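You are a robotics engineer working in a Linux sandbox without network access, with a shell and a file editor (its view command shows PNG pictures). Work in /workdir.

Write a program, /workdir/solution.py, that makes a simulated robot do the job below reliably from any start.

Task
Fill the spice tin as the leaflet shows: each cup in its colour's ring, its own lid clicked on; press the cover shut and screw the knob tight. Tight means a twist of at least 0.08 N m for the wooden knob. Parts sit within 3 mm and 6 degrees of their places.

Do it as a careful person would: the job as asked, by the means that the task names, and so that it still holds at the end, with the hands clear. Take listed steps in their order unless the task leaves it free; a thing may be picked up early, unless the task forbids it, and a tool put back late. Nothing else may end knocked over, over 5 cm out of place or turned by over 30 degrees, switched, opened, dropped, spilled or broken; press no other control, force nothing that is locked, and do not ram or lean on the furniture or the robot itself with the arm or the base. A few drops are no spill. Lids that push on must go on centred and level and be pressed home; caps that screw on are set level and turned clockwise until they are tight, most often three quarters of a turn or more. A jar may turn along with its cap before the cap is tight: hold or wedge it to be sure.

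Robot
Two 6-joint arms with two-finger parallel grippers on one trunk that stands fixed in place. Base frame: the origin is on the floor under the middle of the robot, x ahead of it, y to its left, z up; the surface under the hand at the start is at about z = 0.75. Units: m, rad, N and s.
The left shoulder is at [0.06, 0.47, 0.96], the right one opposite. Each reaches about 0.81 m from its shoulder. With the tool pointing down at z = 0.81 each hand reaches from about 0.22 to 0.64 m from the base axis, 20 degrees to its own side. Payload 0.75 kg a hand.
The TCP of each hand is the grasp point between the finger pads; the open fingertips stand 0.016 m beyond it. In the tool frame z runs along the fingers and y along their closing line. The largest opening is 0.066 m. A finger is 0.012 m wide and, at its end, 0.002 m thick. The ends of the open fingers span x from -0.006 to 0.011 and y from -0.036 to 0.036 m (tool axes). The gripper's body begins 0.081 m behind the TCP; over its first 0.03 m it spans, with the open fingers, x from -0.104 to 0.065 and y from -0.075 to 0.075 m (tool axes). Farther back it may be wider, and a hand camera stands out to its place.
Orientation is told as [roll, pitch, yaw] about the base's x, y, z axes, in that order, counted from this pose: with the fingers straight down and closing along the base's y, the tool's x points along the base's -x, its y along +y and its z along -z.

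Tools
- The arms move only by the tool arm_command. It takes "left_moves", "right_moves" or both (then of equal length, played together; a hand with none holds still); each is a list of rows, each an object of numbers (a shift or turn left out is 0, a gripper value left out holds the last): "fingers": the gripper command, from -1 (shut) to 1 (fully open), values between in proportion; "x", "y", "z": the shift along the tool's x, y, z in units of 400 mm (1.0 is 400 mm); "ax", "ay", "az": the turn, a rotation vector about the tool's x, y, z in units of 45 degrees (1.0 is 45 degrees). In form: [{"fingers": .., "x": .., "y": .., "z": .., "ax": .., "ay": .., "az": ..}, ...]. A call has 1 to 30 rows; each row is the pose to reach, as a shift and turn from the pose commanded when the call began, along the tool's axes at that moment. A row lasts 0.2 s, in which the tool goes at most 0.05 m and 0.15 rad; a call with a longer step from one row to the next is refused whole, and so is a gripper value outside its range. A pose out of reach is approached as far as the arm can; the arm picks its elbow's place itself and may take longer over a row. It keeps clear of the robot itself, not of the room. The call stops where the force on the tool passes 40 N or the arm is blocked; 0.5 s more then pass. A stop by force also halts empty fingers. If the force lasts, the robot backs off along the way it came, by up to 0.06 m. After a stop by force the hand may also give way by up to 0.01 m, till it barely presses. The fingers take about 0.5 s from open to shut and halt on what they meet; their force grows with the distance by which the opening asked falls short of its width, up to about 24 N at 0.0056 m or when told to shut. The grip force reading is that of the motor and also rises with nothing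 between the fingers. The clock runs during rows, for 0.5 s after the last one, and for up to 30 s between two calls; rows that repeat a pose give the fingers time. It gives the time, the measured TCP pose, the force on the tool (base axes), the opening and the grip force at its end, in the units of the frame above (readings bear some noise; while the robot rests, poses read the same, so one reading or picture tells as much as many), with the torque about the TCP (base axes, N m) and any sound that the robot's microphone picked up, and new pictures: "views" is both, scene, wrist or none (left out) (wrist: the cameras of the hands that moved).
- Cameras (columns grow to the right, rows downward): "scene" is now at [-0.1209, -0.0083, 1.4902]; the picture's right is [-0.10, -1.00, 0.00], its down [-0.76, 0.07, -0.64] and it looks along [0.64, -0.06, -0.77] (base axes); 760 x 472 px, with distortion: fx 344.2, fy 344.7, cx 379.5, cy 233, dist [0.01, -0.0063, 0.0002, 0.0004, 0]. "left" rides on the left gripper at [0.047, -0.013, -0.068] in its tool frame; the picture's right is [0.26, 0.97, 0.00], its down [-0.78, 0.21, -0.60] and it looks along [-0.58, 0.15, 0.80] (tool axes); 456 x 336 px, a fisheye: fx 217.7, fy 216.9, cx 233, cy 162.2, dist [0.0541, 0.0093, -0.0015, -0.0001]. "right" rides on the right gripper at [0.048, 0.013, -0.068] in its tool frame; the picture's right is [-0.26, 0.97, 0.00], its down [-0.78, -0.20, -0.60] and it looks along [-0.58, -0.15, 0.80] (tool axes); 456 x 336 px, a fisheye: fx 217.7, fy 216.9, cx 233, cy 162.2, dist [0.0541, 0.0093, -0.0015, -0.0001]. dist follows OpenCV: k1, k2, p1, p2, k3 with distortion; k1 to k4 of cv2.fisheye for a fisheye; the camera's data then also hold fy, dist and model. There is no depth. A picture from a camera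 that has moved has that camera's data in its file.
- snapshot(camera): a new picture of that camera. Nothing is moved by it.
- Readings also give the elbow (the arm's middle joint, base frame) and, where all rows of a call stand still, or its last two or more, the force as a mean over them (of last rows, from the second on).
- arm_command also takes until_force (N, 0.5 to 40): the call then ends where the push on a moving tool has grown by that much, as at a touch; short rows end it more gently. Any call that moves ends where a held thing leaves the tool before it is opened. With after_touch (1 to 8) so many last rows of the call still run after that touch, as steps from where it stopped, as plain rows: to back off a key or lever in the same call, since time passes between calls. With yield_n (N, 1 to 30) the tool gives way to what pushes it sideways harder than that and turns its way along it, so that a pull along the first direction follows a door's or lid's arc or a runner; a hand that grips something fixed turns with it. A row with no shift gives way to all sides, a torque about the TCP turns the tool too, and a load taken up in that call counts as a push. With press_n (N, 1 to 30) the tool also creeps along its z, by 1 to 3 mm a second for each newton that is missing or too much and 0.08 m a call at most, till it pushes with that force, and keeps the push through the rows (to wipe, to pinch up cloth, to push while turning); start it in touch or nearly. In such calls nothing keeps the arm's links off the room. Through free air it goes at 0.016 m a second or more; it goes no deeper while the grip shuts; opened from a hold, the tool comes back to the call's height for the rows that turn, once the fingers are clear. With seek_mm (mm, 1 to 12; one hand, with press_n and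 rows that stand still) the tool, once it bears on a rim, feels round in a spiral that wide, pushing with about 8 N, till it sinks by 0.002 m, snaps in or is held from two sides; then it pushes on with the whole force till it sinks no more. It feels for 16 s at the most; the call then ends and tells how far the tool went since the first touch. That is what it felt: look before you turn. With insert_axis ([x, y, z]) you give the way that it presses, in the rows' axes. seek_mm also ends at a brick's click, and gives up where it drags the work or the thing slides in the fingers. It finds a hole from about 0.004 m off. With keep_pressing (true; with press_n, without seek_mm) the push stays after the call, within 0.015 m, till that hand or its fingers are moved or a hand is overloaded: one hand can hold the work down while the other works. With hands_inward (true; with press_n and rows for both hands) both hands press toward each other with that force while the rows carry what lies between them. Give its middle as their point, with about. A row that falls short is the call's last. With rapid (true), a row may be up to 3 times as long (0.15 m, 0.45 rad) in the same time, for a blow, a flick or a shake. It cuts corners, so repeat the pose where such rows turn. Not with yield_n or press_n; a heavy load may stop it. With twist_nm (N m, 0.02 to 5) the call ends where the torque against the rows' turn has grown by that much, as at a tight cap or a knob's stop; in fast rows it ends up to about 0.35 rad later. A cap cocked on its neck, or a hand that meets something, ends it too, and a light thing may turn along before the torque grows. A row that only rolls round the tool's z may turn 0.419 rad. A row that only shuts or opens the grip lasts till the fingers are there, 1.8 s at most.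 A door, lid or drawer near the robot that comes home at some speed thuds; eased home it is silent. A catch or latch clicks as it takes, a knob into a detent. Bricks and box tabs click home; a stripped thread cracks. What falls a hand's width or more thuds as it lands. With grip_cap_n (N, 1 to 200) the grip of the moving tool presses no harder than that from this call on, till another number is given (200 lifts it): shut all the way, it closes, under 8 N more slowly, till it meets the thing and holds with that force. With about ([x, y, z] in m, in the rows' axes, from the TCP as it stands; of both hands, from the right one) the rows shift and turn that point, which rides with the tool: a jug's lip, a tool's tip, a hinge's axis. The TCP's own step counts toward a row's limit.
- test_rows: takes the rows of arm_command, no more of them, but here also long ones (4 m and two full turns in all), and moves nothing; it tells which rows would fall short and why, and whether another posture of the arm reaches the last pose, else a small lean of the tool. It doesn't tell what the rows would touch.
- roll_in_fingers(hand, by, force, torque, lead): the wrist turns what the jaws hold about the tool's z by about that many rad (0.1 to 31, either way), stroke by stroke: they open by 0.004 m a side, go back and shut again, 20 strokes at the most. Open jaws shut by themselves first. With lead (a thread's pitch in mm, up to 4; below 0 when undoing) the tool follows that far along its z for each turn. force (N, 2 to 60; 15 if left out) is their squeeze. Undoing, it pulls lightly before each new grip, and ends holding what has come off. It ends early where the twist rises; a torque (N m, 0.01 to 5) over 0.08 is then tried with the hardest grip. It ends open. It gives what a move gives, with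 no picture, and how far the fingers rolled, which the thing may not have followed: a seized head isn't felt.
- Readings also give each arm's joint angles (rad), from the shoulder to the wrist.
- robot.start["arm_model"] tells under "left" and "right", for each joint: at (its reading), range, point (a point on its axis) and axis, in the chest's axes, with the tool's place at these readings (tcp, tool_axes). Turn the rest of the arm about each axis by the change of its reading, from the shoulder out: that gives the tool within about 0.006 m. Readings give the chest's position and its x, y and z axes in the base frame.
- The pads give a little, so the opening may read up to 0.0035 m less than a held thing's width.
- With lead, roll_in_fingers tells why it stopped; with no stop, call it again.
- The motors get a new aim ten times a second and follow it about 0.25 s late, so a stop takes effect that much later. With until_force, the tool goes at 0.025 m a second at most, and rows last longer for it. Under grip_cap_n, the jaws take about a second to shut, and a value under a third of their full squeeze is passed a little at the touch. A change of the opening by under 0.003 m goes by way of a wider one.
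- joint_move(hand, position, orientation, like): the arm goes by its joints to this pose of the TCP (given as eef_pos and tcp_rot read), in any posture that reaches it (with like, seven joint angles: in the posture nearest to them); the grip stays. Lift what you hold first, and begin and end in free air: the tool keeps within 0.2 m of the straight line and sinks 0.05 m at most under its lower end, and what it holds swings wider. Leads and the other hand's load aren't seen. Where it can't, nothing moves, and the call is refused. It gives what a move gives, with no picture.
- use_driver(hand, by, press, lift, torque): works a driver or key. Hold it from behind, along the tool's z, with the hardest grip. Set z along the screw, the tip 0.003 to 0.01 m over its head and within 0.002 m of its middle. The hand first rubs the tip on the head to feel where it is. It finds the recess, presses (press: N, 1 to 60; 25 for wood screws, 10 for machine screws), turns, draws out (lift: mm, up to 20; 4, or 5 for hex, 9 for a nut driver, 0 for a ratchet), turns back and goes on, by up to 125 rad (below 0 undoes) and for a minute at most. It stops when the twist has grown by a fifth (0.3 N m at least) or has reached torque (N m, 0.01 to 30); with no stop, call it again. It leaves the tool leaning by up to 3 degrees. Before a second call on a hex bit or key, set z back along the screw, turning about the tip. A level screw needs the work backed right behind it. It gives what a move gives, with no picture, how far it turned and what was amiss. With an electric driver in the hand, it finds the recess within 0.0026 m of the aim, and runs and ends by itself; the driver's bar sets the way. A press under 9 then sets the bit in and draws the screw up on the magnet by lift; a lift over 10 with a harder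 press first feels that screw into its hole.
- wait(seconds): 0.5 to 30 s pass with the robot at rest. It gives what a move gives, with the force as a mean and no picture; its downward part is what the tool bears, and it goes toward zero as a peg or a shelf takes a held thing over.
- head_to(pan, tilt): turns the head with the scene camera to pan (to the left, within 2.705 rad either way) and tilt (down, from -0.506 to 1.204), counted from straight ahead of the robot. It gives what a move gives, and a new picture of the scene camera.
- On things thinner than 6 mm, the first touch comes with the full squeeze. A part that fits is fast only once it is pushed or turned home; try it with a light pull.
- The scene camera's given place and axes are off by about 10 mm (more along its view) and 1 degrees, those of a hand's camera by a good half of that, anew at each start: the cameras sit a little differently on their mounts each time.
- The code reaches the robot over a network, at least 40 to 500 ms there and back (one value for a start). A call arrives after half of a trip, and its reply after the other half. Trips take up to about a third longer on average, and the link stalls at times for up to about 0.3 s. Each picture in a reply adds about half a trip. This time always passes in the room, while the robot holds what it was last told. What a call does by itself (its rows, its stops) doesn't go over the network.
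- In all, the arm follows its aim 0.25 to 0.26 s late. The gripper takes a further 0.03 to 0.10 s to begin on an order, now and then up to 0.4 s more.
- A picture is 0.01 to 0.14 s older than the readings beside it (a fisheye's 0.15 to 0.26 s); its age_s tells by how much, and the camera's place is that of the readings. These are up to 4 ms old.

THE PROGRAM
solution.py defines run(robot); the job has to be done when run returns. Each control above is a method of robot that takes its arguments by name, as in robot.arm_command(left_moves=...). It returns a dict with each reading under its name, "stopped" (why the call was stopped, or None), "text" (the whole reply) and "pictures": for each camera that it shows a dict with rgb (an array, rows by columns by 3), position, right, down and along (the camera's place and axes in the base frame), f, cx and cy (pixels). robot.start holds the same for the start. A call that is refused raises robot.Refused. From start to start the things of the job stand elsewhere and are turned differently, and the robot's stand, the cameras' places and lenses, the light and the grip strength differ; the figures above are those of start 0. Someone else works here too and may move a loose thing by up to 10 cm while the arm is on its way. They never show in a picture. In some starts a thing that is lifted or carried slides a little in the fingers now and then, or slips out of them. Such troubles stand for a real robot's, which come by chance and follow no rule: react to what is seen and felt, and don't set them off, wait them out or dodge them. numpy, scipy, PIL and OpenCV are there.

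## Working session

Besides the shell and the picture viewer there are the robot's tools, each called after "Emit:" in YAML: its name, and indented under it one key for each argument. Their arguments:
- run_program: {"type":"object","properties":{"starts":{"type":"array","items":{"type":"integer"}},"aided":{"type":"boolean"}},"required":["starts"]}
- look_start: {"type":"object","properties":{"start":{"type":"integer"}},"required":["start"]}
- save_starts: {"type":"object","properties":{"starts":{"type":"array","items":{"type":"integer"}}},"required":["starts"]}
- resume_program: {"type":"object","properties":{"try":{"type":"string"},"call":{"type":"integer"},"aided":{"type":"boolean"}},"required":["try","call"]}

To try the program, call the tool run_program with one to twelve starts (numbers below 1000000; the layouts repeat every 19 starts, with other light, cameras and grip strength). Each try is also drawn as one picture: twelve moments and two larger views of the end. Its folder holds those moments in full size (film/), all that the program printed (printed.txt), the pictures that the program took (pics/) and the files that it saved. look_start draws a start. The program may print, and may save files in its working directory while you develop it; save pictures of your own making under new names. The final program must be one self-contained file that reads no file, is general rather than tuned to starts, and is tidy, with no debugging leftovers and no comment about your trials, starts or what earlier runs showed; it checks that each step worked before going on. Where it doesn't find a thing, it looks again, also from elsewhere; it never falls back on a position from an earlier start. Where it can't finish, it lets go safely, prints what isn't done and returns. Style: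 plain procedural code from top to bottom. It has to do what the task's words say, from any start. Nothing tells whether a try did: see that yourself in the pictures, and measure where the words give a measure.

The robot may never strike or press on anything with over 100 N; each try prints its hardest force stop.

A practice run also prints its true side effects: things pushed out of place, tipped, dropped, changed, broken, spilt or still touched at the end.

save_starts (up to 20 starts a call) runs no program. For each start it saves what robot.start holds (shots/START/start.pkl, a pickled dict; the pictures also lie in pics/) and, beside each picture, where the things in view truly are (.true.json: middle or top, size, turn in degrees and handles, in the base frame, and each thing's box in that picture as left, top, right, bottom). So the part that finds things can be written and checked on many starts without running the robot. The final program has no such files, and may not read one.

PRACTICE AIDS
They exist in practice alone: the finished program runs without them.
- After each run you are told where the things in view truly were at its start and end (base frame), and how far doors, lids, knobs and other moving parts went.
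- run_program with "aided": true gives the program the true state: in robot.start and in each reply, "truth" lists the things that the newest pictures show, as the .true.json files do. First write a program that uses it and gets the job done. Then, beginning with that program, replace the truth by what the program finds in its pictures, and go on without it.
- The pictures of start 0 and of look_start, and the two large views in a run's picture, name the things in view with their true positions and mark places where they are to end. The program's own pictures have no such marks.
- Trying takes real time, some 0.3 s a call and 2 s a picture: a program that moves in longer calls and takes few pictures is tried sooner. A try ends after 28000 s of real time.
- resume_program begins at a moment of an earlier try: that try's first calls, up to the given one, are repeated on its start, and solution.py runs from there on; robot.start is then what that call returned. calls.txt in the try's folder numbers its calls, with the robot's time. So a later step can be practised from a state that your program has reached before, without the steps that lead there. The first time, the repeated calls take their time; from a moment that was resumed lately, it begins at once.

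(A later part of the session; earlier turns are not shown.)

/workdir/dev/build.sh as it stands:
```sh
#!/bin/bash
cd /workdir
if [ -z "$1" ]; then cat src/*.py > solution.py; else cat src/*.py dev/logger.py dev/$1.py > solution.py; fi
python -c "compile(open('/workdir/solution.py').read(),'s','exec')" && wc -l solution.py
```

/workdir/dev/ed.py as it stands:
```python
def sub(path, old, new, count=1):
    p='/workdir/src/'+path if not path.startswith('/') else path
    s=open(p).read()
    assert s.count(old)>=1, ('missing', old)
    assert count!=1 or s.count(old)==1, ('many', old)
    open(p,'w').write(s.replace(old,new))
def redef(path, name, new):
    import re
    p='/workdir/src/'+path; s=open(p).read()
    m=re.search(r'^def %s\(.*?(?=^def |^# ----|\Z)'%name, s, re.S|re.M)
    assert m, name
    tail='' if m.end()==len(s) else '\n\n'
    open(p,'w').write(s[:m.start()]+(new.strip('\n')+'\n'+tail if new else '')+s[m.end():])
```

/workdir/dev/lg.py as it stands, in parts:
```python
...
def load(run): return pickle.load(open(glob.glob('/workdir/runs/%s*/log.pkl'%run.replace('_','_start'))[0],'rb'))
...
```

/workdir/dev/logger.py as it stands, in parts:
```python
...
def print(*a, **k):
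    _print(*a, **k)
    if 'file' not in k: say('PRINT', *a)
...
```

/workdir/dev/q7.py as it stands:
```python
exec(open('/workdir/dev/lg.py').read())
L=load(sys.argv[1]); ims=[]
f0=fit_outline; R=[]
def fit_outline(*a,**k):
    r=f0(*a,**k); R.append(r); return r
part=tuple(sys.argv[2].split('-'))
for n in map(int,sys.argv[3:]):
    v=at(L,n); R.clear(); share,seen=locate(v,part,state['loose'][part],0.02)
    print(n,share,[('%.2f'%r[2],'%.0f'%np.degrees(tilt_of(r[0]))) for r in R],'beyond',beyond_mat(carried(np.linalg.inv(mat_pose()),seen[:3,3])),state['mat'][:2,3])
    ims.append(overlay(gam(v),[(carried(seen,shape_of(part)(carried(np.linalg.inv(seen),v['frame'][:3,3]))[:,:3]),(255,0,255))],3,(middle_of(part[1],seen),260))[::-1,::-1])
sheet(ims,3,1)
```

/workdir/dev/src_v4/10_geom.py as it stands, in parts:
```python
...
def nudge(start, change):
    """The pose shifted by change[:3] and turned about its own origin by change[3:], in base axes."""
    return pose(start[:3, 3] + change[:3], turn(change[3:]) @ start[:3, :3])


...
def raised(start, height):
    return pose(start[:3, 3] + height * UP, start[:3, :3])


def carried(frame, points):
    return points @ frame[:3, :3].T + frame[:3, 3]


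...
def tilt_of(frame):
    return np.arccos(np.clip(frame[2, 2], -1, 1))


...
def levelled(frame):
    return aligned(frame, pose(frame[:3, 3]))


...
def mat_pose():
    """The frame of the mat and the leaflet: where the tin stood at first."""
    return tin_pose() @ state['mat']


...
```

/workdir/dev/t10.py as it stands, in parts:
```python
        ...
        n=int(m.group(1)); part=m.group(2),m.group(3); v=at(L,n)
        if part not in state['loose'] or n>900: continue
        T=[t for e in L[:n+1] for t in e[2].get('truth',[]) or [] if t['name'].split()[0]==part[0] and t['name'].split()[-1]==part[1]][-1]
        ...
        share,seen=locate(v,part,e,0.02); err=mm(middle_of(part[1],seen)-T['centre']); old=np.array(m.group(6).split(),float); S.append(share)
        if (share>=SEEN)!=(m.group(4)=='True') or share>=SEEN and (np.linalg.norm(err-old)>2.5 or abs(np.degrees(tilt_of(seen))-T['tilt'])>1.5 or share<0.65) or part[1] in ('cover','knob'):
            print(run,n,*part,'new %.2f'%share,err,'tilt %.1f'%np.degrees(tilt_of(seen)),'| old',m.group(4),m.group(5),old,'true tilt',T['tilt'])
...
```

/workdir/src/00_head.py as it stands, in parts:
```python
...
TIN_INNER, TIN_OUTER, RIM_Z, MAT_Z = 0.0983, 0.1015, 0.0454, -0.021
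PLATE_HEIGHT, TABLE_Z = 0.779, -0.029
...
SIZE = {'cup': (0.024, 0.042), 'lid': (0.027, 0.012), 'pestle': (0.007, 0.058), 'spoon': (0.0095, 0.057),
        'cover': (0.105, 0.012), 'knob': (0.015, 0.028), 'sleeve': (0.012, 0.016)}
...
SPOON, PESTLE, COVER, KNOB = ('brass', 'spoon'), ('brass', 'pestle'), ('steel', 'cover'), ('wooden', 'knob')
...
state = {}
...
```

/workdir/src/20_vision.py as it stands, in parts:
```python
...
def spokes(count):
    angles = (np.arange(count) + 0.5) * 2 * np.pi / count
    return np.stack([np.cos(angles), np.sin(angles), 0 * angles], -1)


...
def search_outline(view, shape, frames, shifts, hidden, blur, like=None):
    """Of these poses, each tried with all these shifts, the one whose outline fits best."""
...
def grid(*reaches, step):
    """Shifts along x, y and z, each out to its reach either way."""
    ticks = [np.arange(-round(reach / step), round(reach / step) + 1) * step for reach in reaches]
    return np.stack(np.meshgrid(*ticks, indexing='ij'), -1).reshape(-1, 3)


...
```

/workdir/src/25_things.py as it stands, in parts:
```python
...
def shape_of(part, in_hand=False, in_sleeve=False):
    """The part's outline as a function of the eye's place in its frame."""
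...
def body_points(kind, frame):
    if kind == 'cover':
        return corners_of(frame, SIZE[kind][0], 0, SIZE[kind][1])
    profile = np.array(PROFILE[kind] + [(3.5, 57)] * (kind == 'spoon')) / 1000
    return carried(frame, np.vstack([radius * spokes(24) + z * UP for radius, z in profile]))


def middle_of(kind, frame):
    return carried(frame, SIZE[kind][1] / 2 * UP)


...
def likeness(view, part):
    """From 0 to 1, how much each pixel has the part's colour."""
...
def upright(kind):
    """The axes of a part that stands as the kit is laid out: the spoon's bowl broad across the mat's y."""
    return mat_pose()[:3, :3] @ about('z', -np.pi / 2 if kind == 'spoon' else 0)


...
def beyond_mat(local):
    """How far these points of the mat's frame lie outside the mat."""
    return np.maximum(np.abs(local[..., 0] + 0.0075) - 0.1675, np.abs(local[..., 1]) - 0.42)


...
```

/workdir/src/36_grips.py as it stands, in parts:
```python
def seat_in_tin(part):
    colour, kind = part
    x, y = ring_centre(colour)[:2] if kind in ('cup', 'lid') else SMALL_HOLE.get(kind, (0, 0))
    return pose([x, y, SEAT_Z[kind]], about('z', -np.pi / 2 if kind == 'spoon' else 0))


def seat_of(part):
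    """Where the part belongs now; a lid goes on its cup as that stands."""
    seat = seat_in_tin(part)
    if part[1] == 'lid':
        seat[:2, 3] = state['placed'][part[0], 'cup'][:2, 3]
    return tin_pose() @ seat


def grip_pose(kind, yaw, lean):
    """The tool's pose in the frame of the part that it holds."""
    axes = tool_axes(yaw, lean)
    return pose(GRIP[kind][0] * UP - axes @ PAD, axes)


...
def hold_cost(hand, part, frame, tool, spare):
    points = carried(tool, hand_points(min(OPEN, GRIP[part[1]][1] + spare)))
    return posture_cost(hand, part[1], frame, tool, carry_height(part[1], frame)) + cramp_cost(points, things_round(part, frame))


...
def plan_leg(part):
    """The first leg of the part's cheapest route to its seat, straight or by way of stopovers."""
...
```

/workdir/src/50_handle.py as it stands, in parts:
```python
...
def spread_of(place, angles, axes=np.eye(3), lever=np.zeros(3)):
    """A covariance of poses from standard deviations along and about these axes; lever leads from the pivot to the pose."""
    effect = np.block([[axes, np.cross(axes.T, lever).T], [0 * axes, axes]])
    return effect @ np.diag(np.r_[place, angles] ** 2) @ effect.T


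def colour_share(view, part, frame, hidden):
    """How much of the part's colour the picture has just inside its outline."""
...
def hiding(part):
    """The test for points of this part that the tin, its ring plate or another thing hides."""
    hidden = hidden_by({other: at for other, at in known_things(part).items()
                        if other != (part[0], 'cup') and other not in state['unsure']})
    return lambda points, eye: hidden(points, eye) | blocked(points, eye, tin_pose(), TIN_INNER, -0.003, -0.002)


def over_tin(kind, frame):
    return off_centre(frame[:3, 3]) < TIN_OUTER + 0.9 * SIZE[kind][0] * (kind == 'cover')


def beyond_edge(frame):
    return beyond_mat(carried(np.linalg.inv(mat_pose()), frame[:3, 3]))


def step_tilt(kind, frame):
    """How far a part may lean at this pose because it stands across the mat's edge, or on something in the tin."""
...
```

View /workdir/pics/a.png

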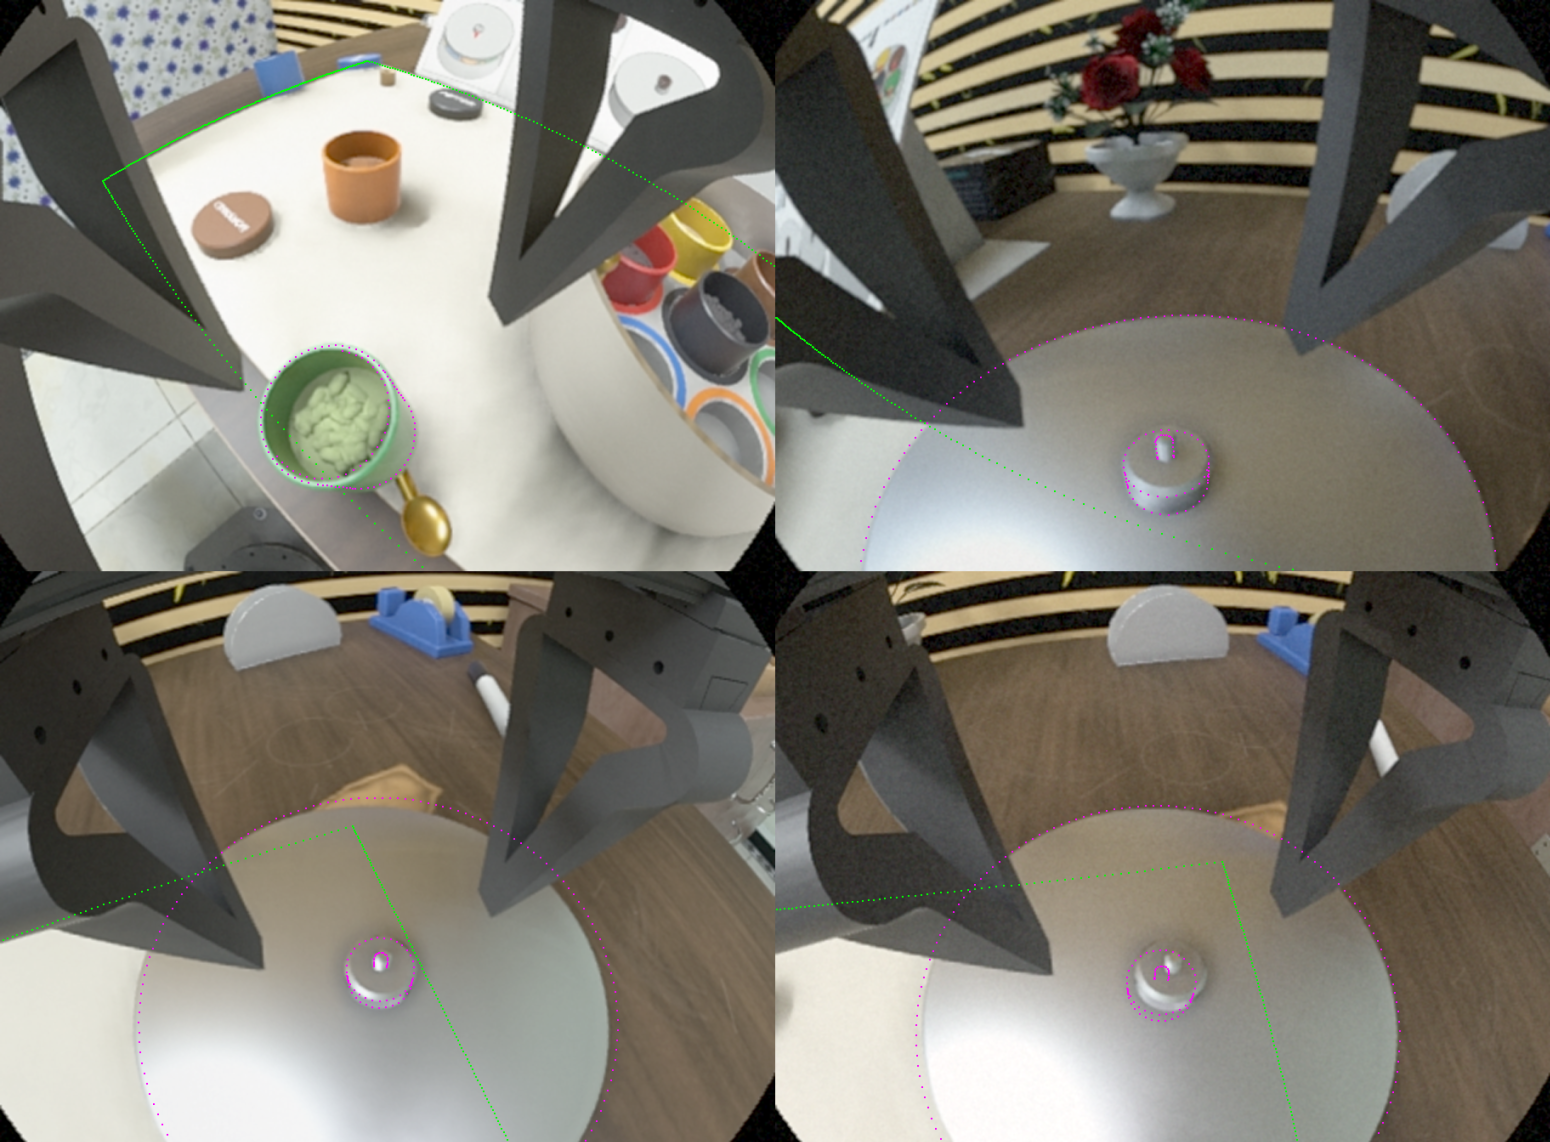

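```bash
cd /workdir && cat > dev/e26.py <<'E'
exec(open('/workdir/dev/ed.py').read())
F='50_handle.py'
redef(F,'beyond_edge','')
redef(F,'step_tilt','''
def step_tilt(kind):
    """About how far a part leans that stands across the mat's edge."""
    return min(0.22, 0.006 / SIZE[kind][0])
''')
redef(F,'grounded','''
def grounded(kind, frame):
    """The pose moved up or down till the part rests on the mat or the table: its height, place and lean tell which."""
    if over_tin(kind, frame):
        return frame
    lowest = body_points(kind, frame)[:, 2].min() - mat_pose()[2, 3]
    beyond = beyond_mat(carried(np.linalg.inv(mat_pose()), frame[:3, 3]))
    leans = step_tilt(kind) / 2 < tilt_of(frame) < 0.6
    on_mat = lowest > MAT_Z - 0.0072 + 0.1 * beyond + 0.007 * leans
    return raised(frame, (MAT_Z if on_mat else TABLE_Z) - lowest)
''')
redef(F,'locate','''
def locate(view, part, expected, reach):
    """How surely the picture shows the part within reach of the expected pose, and its pose there.

    A standing part counts as leaning only if that fits clearly better."""
    kind, hidden, like, standing = part[1], hiding(part), likeness(view, part), tilt_of(expected) < 0.6
    shape = shape_of(part, in_sleeve=standing and part[0] == 'brass')
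    centre = search_outline(view, shape, [expected], grid(reach, reach, 0, step=0.002), hidden, 1.5, like)
    centre = grounded(kind, levelled(centre) if standing else centre)
    slim, tries = part[0] == 'brass' and not over_tin(kind, centre), [(0, 0.008 if standing else 0.1, np.zeros(3))]
    if standing and not slim:
        tries += [(0.1, step_tilt(kind) / 2, step_tilt(kind) * way) for way in spokes(6)]
    fits = []
    for handicap, slant, tilt in tries:
        leaning = grounded(kind, nudge(centre, np.r_[0, 0, 0, tilt]))
        start = search_outline(view, shape, [leaning], grid(0.009, 0.009, 0, step=0.0015), hidden, 1.2, like)
        prior = spread_of([0.01, 0.01, 0.0007 if slim else 0.003], [slant, slant, 0.02 if standing else 0.1])
        seen, _, share, count = fit_outline(view, shape, leaning, prior, hidden, start)
        share *= count >= 12 and colour_share(view, part, seen, hidden) > 0.08
        fits.append((share - handicap, share, seen))
    _, share, seen = max(fits, key=lambda fit: fit[0])
    rest, ray = grounded(kind, seen), middle_of(kind, seen) - view['frame'][:3, 3]
    return share, nudge(rest, np.r_[ray[:2] * (rest - seen)[2, 3] / ray[2], 0, 0, 0, 0])
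''')
E
python dev/e26.py; sed -i "s/ or part\[1\] in ('cover','knob'):/:/; s/if part not in state\['loose'\] or n>900: continue/if part not in state['loose'] or n>900 or part==SPOON: continue/" dev/t10.py
(python dev/t10.py 030_57 030_59 030_60 030_61 030_63 030_64 > /tmp/a.txt &  python dev/t10.py 030_65 030_66 030_68 030_69 030_74 > /tmp/b.txt; wait); cat /tmp/a.txt /tmp/b.txt;  python dev/q7.py 030_74 steel-cover 572 605 630; python dev/q7.py 030_69 steel-cover 504 535;  python dev/q7.py 030_57 steel-cover 567; for r in 59 60 61 64 65 66 68; do python dev/q7.py 030_$r steel-cover $(grep "locate steel" runs/030_start$r/say.txt | head -1 | sed 's/\[\([0-9]*\).*/\1/'); done
```

```text
030_57 386 yellow lid new 0.76 [-5.5 -0.7 -0.8] tilt 10.2 | old True 0.77 [-5.4 -0.4 -1.2] true tilt 13
030_57 427 brown lid new 0.88 [-5.6 -1.8 -4. ] tilt 7.2 | old True 0.78 [-7.3 -1.8  0.7] true tilt 0
030_57 507 blue lid new 0.84 [-3.6 -3.3  2.8] tilt 5.0 | old True 0.63 [-4.  -2.1  0.5] true tilt 0
030_57 20 median 0.84 0.3s each
030_59 26 median 0.89 0.2s each
030_60 78 black cup new 0.65 [ 3.5 -6.7  0.8] tilt 15.5 | old True 0.65 [ 3.5 -6.7  0.8] true tilt 17
030_60 286 yellow lid new 1.00 [ 0.1 -3.5 -2.3] tilt 8.1 | old True 0.80 [-0.4 -3.5  2. ] true tilt 0
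030_60 312 brown lid new 0.89 [ 3.2 -7.   0.8] tilt 8.2 | old True 0.89 [ 3.8 -6.4  1.1] true tilt 11
030_60 18 median 0.92 0.2s each
030_61 489 orange lid new 0.92 [5.2 1.8 5.3] tilt 4.4 | old True 0.80 [5.6 1.9 3.3] true tilt 0
030_61 18 median 0.88 0.3s each
030_63 292 yellow cup new 0.59 [3.8 2.2 2.6] tilt 0.1 | old True 0.59 [3.8 2.2 2.5] true tilt 0
030_63 338 brown cup new 0.63 [5.2 0.7 2.5] tilt 16.6 | old True 0.63 [5.2 0.7 2.4] true tilt 20
030_63 340 brown cup new 0.63 [6.7 0.7 3. ] tilt 18.3 | old True 0.69 [6.7 0.7 3.4] true tilt 20
030_63 403 green cup new 0.85 [ 6.7  2.2 -4.3] tilt 14.8 | old True 0.52 [ 2.2  1.6 -1.7] true tilt 15
030_63 419 green cup new 0.91 [ 7.3  1.9 -5.5] tilt 14.3 | old False 0.41 [ 7.   4.9 -1.5] true tilt 14
030_63 421 green cup new 0.91 [ 7.   1.8 -5.4] tilt 14.4 | old False 0.41 [ 6.8  5.4 -1.1] true tilt 14
030_63 423 green cup new 0.93 [ 6.8  1.8 -5.4] tilt 14.4 | old False 0.44 [ 6.4  4.7 -1.5] true tilt 14
030_63 425 green cup new 0.89 [ 7.   1.9 -5.5] tilt 14.4 | old False 0.44 [ 6.8  5.  -1.1] true tilt 14
030_63 495 blue cup new 0.93 [ 6.7  3.2 -5. ] tilt 13.3 | old False 0.39 [ 3.9  4.2 -2.1] true tilt 13
030_63 497 blue cup new 0.90 [ 7.2  2.4 -5. ] tilt 13.3 | old False 0.33 [ 4.4  4.7 -1.6] true tilt 13
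030_63 499 blue cup new 0.82 [ 7.4  2.  -5.4] tilt 12.0 | old False 0.37 [ 4.   3.4 -1. ] true tilt 13
030_63 501 blue cup new 0.90 [ 7.2  2.2 -5. ] tilt 13.2 | old False 0.36 [ 3.7  3.3 -1.9] true tilt 13
030_63 526 blue cup new 0.90 [ 7.6  2.6 -5. ] tilt 13.3 | old False 0.45 [ 6.8  3.3 -3.5] true tilt 13
030_63 528 blue cup new 0.81 [ 7.8  2.9 -5. ] tilt 13.2 | old False 0.35 [4.6 5.2 0.9] true tilt 13
030_63 530 blue cup new 0.83 [ 7.8  3.6 -5. ] tilt 13.1 | old False 0.39 [ 3.9  4.3 -1.1] true tilt 13
030_63 532 blue cup new 0.85 [ 7.3  2.6 -5. ] tilt 13.3 | old False 0.35 [ 4.3  3.2 -0. ] true tilt 13
030_63 557 blue cup new 0.82 [ 7.4  2.2 -5.4] tilt 11.8 | old False 0.35 [ 4.1  4.4 -2.3] true tilt 13
030_63 559 blue cup new 0.82 [ 7.4  2.5 -5. ] tilt 13.2 | old False 0.38 [ 3.9  3.5 -1.5] true tilt 13
030_63 561 blue cup new 0.93 [ 7.7  3.1 -4.9] tilt 13.3 | old False 0.35 [ 4.2  4.8 -0.3] true tilt 13
030_63 563 blue cup new 0.90 [ 7.8  2.6 -5. ] tilt 13.3 | old False 0.36 [4.7 5.  1.1] true tilt 13
030_63 588 blue cup new 0.83 [ 7.8  2.5 -4.9] tilt 13.2 | old False 0.35 [4.6 4.9 0.9] true tilt 13
030_63 590 blue cup new 0.84 [ 7.5  2.5 -4.9] tilt 13.3 | old False 0.39 [ 7.3  3.8 -4.7] true tilt 13
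030_63 592 blue cup new 0.82 [ 7.5  2.8 -4.9] tilt 13.3 | old False 0.41 [ 7.5  4.1 -4.7] true tilt 13
030_63 594 blue cup new 0.93 [ 7.2  2.8 -4.9] tilt 13.3 | old False 0.36 [ 4.   4.4 -2.2] true tilt 13
030_63 619 blue cup new 0.85 [ 7.3  2.7 -4.9] tilt 13.2 | old False 0.36 [ 4.1  4.4 -2.1] true tilt 13
030_63 621 blue cup new 0.91 [ 7.4  2.5 -4.8] tilt 13.4 | old False 0.31 [ 6.4  3.1 -3.6] true tilt 13
030_63 623 blue cup new 0.93 [ 7.5  2.9 -4.9] tilt 13.3 | old False 0.36 [ 4.1  4.4 -1.1] true tilt 13
030_63 625 blue cup new 0.82 [ 7.3  2.3 -5.3] tilt 11.8 | old False 0.31 [3.4 2.3 0.9] true tilt 13
030_63 838 yellow lid new 0.92 [14.2  3.3  0.2] tilt 11.0 | old True 0.93 [14.2  3.3  0.1] true tilt 16
030_63 66 median 0.82 0.2s each
030_64 212 green cup new 0.83 [-8.3  1.2  0.3] tilt 12.1 | old True 0.83 [-8.2  1.3  0.2] true tilt 16
030_64 16 median 0.91 0.2s each
030_65 422 red lid new 1.00 [-1.7 -2.4  2.9] tilt 4.5 | old True 0.88 [-1.  -2.4  0.8] true tilt 0
030_65 491 orange lid new 0.92 [-0.6 -2.8  4. ] tilt 6.4 | old True 0.80 [ 0.2 -2.6  1. ] true tilt 0
030_65 19 median 0.91 0.3s each
030_66 264 black lid new 0.64 [-4.2  9.   2.3] tilt 13.7 | old True 0.67 [-2.3  7.4  0. ] true tilt 14
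030_66 600 green lid new 0.97 [5.5 5.9 4.7] tilt 6.5 | old True 0.84 [6.8 6.7 1.7] true tilt 0
030_66 20 median 0.85 0.2s each
030_68 274 yellow lid new 0.89 [ 0.3  1.9 -0.6] tilt 12.6 | old True 0.87 [ 0.3  2.1 -0.9] true tilt 16
030_68 381 blue lid new 0.97 [-2.4 -2.8 -2. ] tilt 7.5 | old True 0.91 [-2.5 -2.8 -2.2] true tilt 14
030_68 19 median 0.92 0.2s each
030_69 85 black cup new 0.67 [-0.3 -2.7  0.3] tilt 13.0 | old True 0.72 [-0.3 -2.5  1. ] true tilt 16
030_69 459 blue lid new 0.97 [ 0.6 -1.2 -0.1] tilt 13.0 | old True 0.92 [ 0.7 -1.5 -0.8] true tilt 16
030_69 20 median 0.88 0.2s each
030_74 519 blue lid new 1.00 [ 2.7 -3.1 -2.5] tilt 10.5 | old True 0.95 [ 2.7 -3.4 -3.5] true tilt 16
030_74 22 median 0.89 0.2s each
572 0.7152317880794702 [('0.53', '0'), ('0.57', '4'), ('0.72', '4'), ('0.67', '3'), ('0.54', '2'), ('0.30', '3'), ('0.31', '3')] beyond 0.013194087160534523 [ 0.0003 -0.0003]
605 0.696551724137931 [('0.43', '0'), ('0.55', '3'), ('0.70', '4'), ('0.57', '3'), ('0.30', '4'), ('0.27', '2'), ('0.28', '3')] beyond 0.018829519965729208 [ 0.0003 -0.0003]
630 0.668918918918919 [('0.33', '0'), ('0.65', '3'), ('0.67', '4'), ('0.49', '4'), ('0.24', '4'), ('0.31', '3'), ('0.32', '3')] beyond 0.018841471901241275 [ 0.0003 -0.0003]
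504 0.7579617834394905 [('0.55', '0'), ('0.76', '4'), ('0.51', '2'), ('0.37', '3'), ('0.40', '2'), ('0.54', '3'), ('0.76', '4')] beyond -0.022492171362123448 [0. 0.]
535 0.7358490566037735 [('0.48', '0'), ('0.72', '4'), ('0.48', '3'), ('0.50', '3'), ('0.39', '2'), ('0.74', '4'), ('0.72', '4')] beyond -0.022955656466758012 [0. 0.]
567 0.7770700636942676 [('0.56', '0'), ('0.76', '4'), ('0.78', '4'), ('0.45', '2'), ('0.45', '3'), ('0.62', '1'), ('0.69', '3')] beyond -0.04129263902835184 [ 0.0019 -0.002 ]
737 0.7625 [('0.76', '0'), ('0.67', '2'), ('0.64', '3'), ('0.54', '3'), ('0.52', '3'), ('0.66', '3'), ('0.69', '2')] beyond -0.06140305978109889 [-0.0007 -0.0015]
452 0.7610062893081762 [('0.76', '0'), ('0.72', '2'), ('0.70', '1'), ('0.62', '2'), ('0.74', '0'), ('0.57', '2'), ('0.57', '2')] beyond -0.03696273706090969 [ 0.0022 -0.0026]
510 0.6987179487179487 [('0.70', '0'), ('0.66', '1'), ('0.59', '2'), ('0.69', '1'), ('0.73', '1'), ('0.65', '2'), ('0.70', '2')] beyond -0.04364838327629417 [0. 0.]
459 0.7560975609756098 [('0.76', '1'), ('0.53', '5'), ('0.48', '3'), ('0.53', '2'), ('0.52', '2'), ('0.46', '2'), ('0.49', '2')] beyond -0.11369468637016186 [0. 0.]
511 0.7483870967741936 [('0.75', '0'), ('0.83', '1'), ('0.67', '3'), ('0.76', '1'), ('0.77', '1'), ('0.68', '3'), ('0.64', '3')] beyond -0.011132997579790471 [0. 0.]
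743 0.7531645569620253 [('0.55', '1'), ('0.75', '3'), ('0.75', '3'), ('0.43', '3'), ('0.55', '1'), ('0.54', '2'), ('0.59', '3')] beyond -0.04619409378518649 [ 0.0021 -0.0049]
429 0.7125 [('0.71', '0'), ('0.57', '2'), ('0.61', '2'), ('0.70', '1'), ('0.55', '2'), ('0.72', '2'), ('0.69', '2')] beyond -0.05339592393057316 [0. 0.]
```

```bash
cd /workdir && cat > dev/e27.py <<'E'
exec(open('/workdir/dev/ed.py').read())
F='50_handle.py'
sub(F,"def step_tilt(kind):","def beyond_edge(frame):\n    return beyond_mat(carried(np.linalg.inv(mat_pose()), frame[:3, 3]))\n\n\ndef step_tilt(kind):")
sub(F,"    beyond = beyond_mat(carried(np.linalg.inv(mat_pose()), frame[:3, 3]))\n","")
sub(F,"0.1 * beyond + ","0.1 * beyond_edge(frame) + ")
sub(F,"        tries += [(0.1, step_tilt","        uneven = kind == 'cover' or over_tin(kind, centre) or -0.015 < beyond_edge(centre) < SIZE[kind][0] + 0.015\n        tries += [(0.1 if uneven else 0.25, step_tilt")
E
python dev/e27.py; (python dev/t10.py 030_57 030_60 030_61  > /tmp/a.txt &  python dev/t10.py 030_65 030_66 030_68 030_69 030_74 > /tmp/b.txt; wait); cat /tmp/a.txt /tmp/b.txt | grep -v median; cat > dev/pg4.py <<'E'
exec(open('/workdir/dev/core.py').read())
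import time
LAY=pickle.load(open('dev/lay.pkl','rb'))
st=pickle.load(open('runs/010_start22/views.pkl','rb'))[0]; state['mount']=st['mount']; state['mat']=np.eye(4); state['failed']=[]
for i in map(int,sys.argv[1:]):
    tin,loose=LAY[i]; state['calib']=np.r_[np.zeros(24),tin[:3,3],0]; state['loose']=dict(loose); state['placed']={}
    for p in (SPOON,PESTLE): state['loose'][p][:3,:3]=upright(p[1]); state['loose'][p[1],'sleeve']=loose[p]
    o='%d'%i
    for p in (PESTLE,SPOON):
        t=time.time(); o+=' || '+p[1]
        for k in range(4):
            try: leg=plan_leg(p)
            except Setback: o+=' NONE'; break
            goal=seat_of(p) if leg['stopover'] is None else leg['stopover']
            lc=hold_cost(leg['hand'],p,goal,goal@grip_pose(p[1],leg['leave_yaw'],leg['lean']),0.006)
            o+=' | %s %.1f %.1f+%.1f'%(leg['hand'][0],leg['lean'],leg['take_cost'],lc)
            if leg['stopover'] is None: break
            state['loose'][p]=goal; o+=' ->%s %d'%(goal[:2,3].round(2),np.degrees(np.arctan2(goal[1,0],goal[0,0])))
        del state['loose'][p]; state['placed'][p]=seat_in_tin(p); o+=' %.0fs'%(time.time()-t)
    print(o)
E
python dev/pg4.py $(seq 0 18)
```

```text
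030_57 386 yellow lid new 0.76 [-5.5 -0.7 -0.8] tilt 10.2 | old True 0.77 [-5.4 -0.4 -1.2] true tilt 13
030_57 507 blue lid new 0.63 [-4.  -2.1  0.6] tilt 0.1 | old True 0.63 [-4.  -2.1  0.5] true tilt 0
030_60 78 black cup new 0.65 [ 3.5 -6.7  0.8] tilt 15.5 | old True 0.65 [ 3.5 -6.7  0.8] true tilt 17
030_60 312 brown lid new 0.89 [ 3.2 -7.   0.8] tilt 8.2 | old True 0.89 [ 3.8 -6.4  1.1] true tilt 11
030_66 264 black lid new 0.64 [-4.2  9.   2.3] tilt 13.7 | old True 0.67 [-2.3  7.4  0. ] true tilt 14
030_68 274 yellow lid new 0.89 [ 0.3  1.9 -0.6] tilt 12.6 | old True 0.87 [ 0.3  2.1 -0.9] true tilt 16
030_68 381 blue lid new 0.97 [-2.4 -2.8 -2. ] tilt 7.5 | old True 0.91 [-2.5 -2.8 -2.2] true tilt 14
030_69 85 black cup new 0.67 [-0.3 -2.7  0.3] tilt 13.0 | old True 0.72 [-0.3 -2.5  1. ] true tilt 16
030_69 459 blue lid new 0.97 [ 0.6 -1.2 -0.1] tilt 13.0 | old True 0.92 [ 0.7 -1.5 -0.8] true tilt 16
030_74 519 blue lid new 1.00 [ 2.7 -3.1 -2.5] tilt 10.5 | old True 0.95 [ 2.7 -3.4 -3.5] true tilt 16
0 || pestle | l 0.3 0.3+0.2 ->[ 0.3 -0. ] 0 | r 0.4 0.3+0.6 2s || spoon | l 0.7 0.6+1.4 0s
1 || pestle | l 0.0 0.0+1.4 1s || spoon | l 0.4 0.4+1.2 0s
2 || pestle | r 0.7 0.8+0.7 0s || spoon | l 0.2 0.3+0.2 ->[ 0.3  -0.05] -30 | r 0.6 0.5+1.0 2s
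3 || pestle | l -0.1 1.0+1.6 0s || spoon | l 0.6 0.5+0.9 0s
4 || pestle | l 0.0 0.0+1.4 1s || spoon | l 0.6 0.5+1.0 0s
5 || pestle | l 0.3 0.3+0.2 ->[0.33 0.05] 0 | r 0.4 0.3+0.6 2s || spoon | l 0.7 0.6+1.4 0s
6 || pestle | l 0.5 0.4+0.4 ->[ 0.3  -0.14] 0 | r 0.3 0.3+0.5 2s || spoon | l 0.0 0.1+0.0 ->[ 0.3  -0.02] 119 | r 0.6 0.5+1.0 2s
7 || pestle | l 0.0 0.0+1.4 1s || spoon | l 0.6 0.5+1.0 0s
8 || pestle | l -0.1 0.5+1.7 1s || spoon | l 0.7 0.6+1.0 0s
9 || pestle | l -0.1 0.5+1.7 1s || spoon | l 0.7 0.6+1.0 0s
10 || pestle | r 0.7 0.8+0.7 0s || spoon | l 0.2 0.3+0.2 ->[0.39 0.1 ] 29 | r 0.6 0.5+1.0 2s
11 || pestle | l 0.0 0.0+1.4 1s || spoon | l 0.4 0.4+1.2 0s
12 || pestle | r 0.5 0.5+0.6 1s || spoon | l 0.7 0.6+1.1 0s
13 || pestle | l 0.0 0.0+1.4 1s || spoon | l 0.6 0.5+1.0 0s
14 || pestle | l 0.0 0.0+1.4 1s || spoon | l 0.4 0.4+1.2 0s
15 || pestle | l 0.6 0.7+0.5 ->[ 0.35 -0.09] 0 | r 0.4 0.3+0.7 1s || spoon | l 0.5 0.7+0.4 ->[ 0.35 -0.09] -30 | r 0.6 0.5+1.1 2s
16 || pestle | l 0.0 0.0+1.4 1s || spoon | l 0.4 0.4+1.2 0s
17 || pestle | l 0.3 0.2+1.1 0s || spoon | l 0.6 0.5+0.9 0s
18 || pestle | r 0.5 0.5+0.6 0s || spoon | l 0.0 0.0+0.0 ->[0.36 0.08] 29 | r 0.6 0.5+1.1 2s
```

```bash
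cd /workdir && dev/build.sh full
```

```text
1976 solution.py
```

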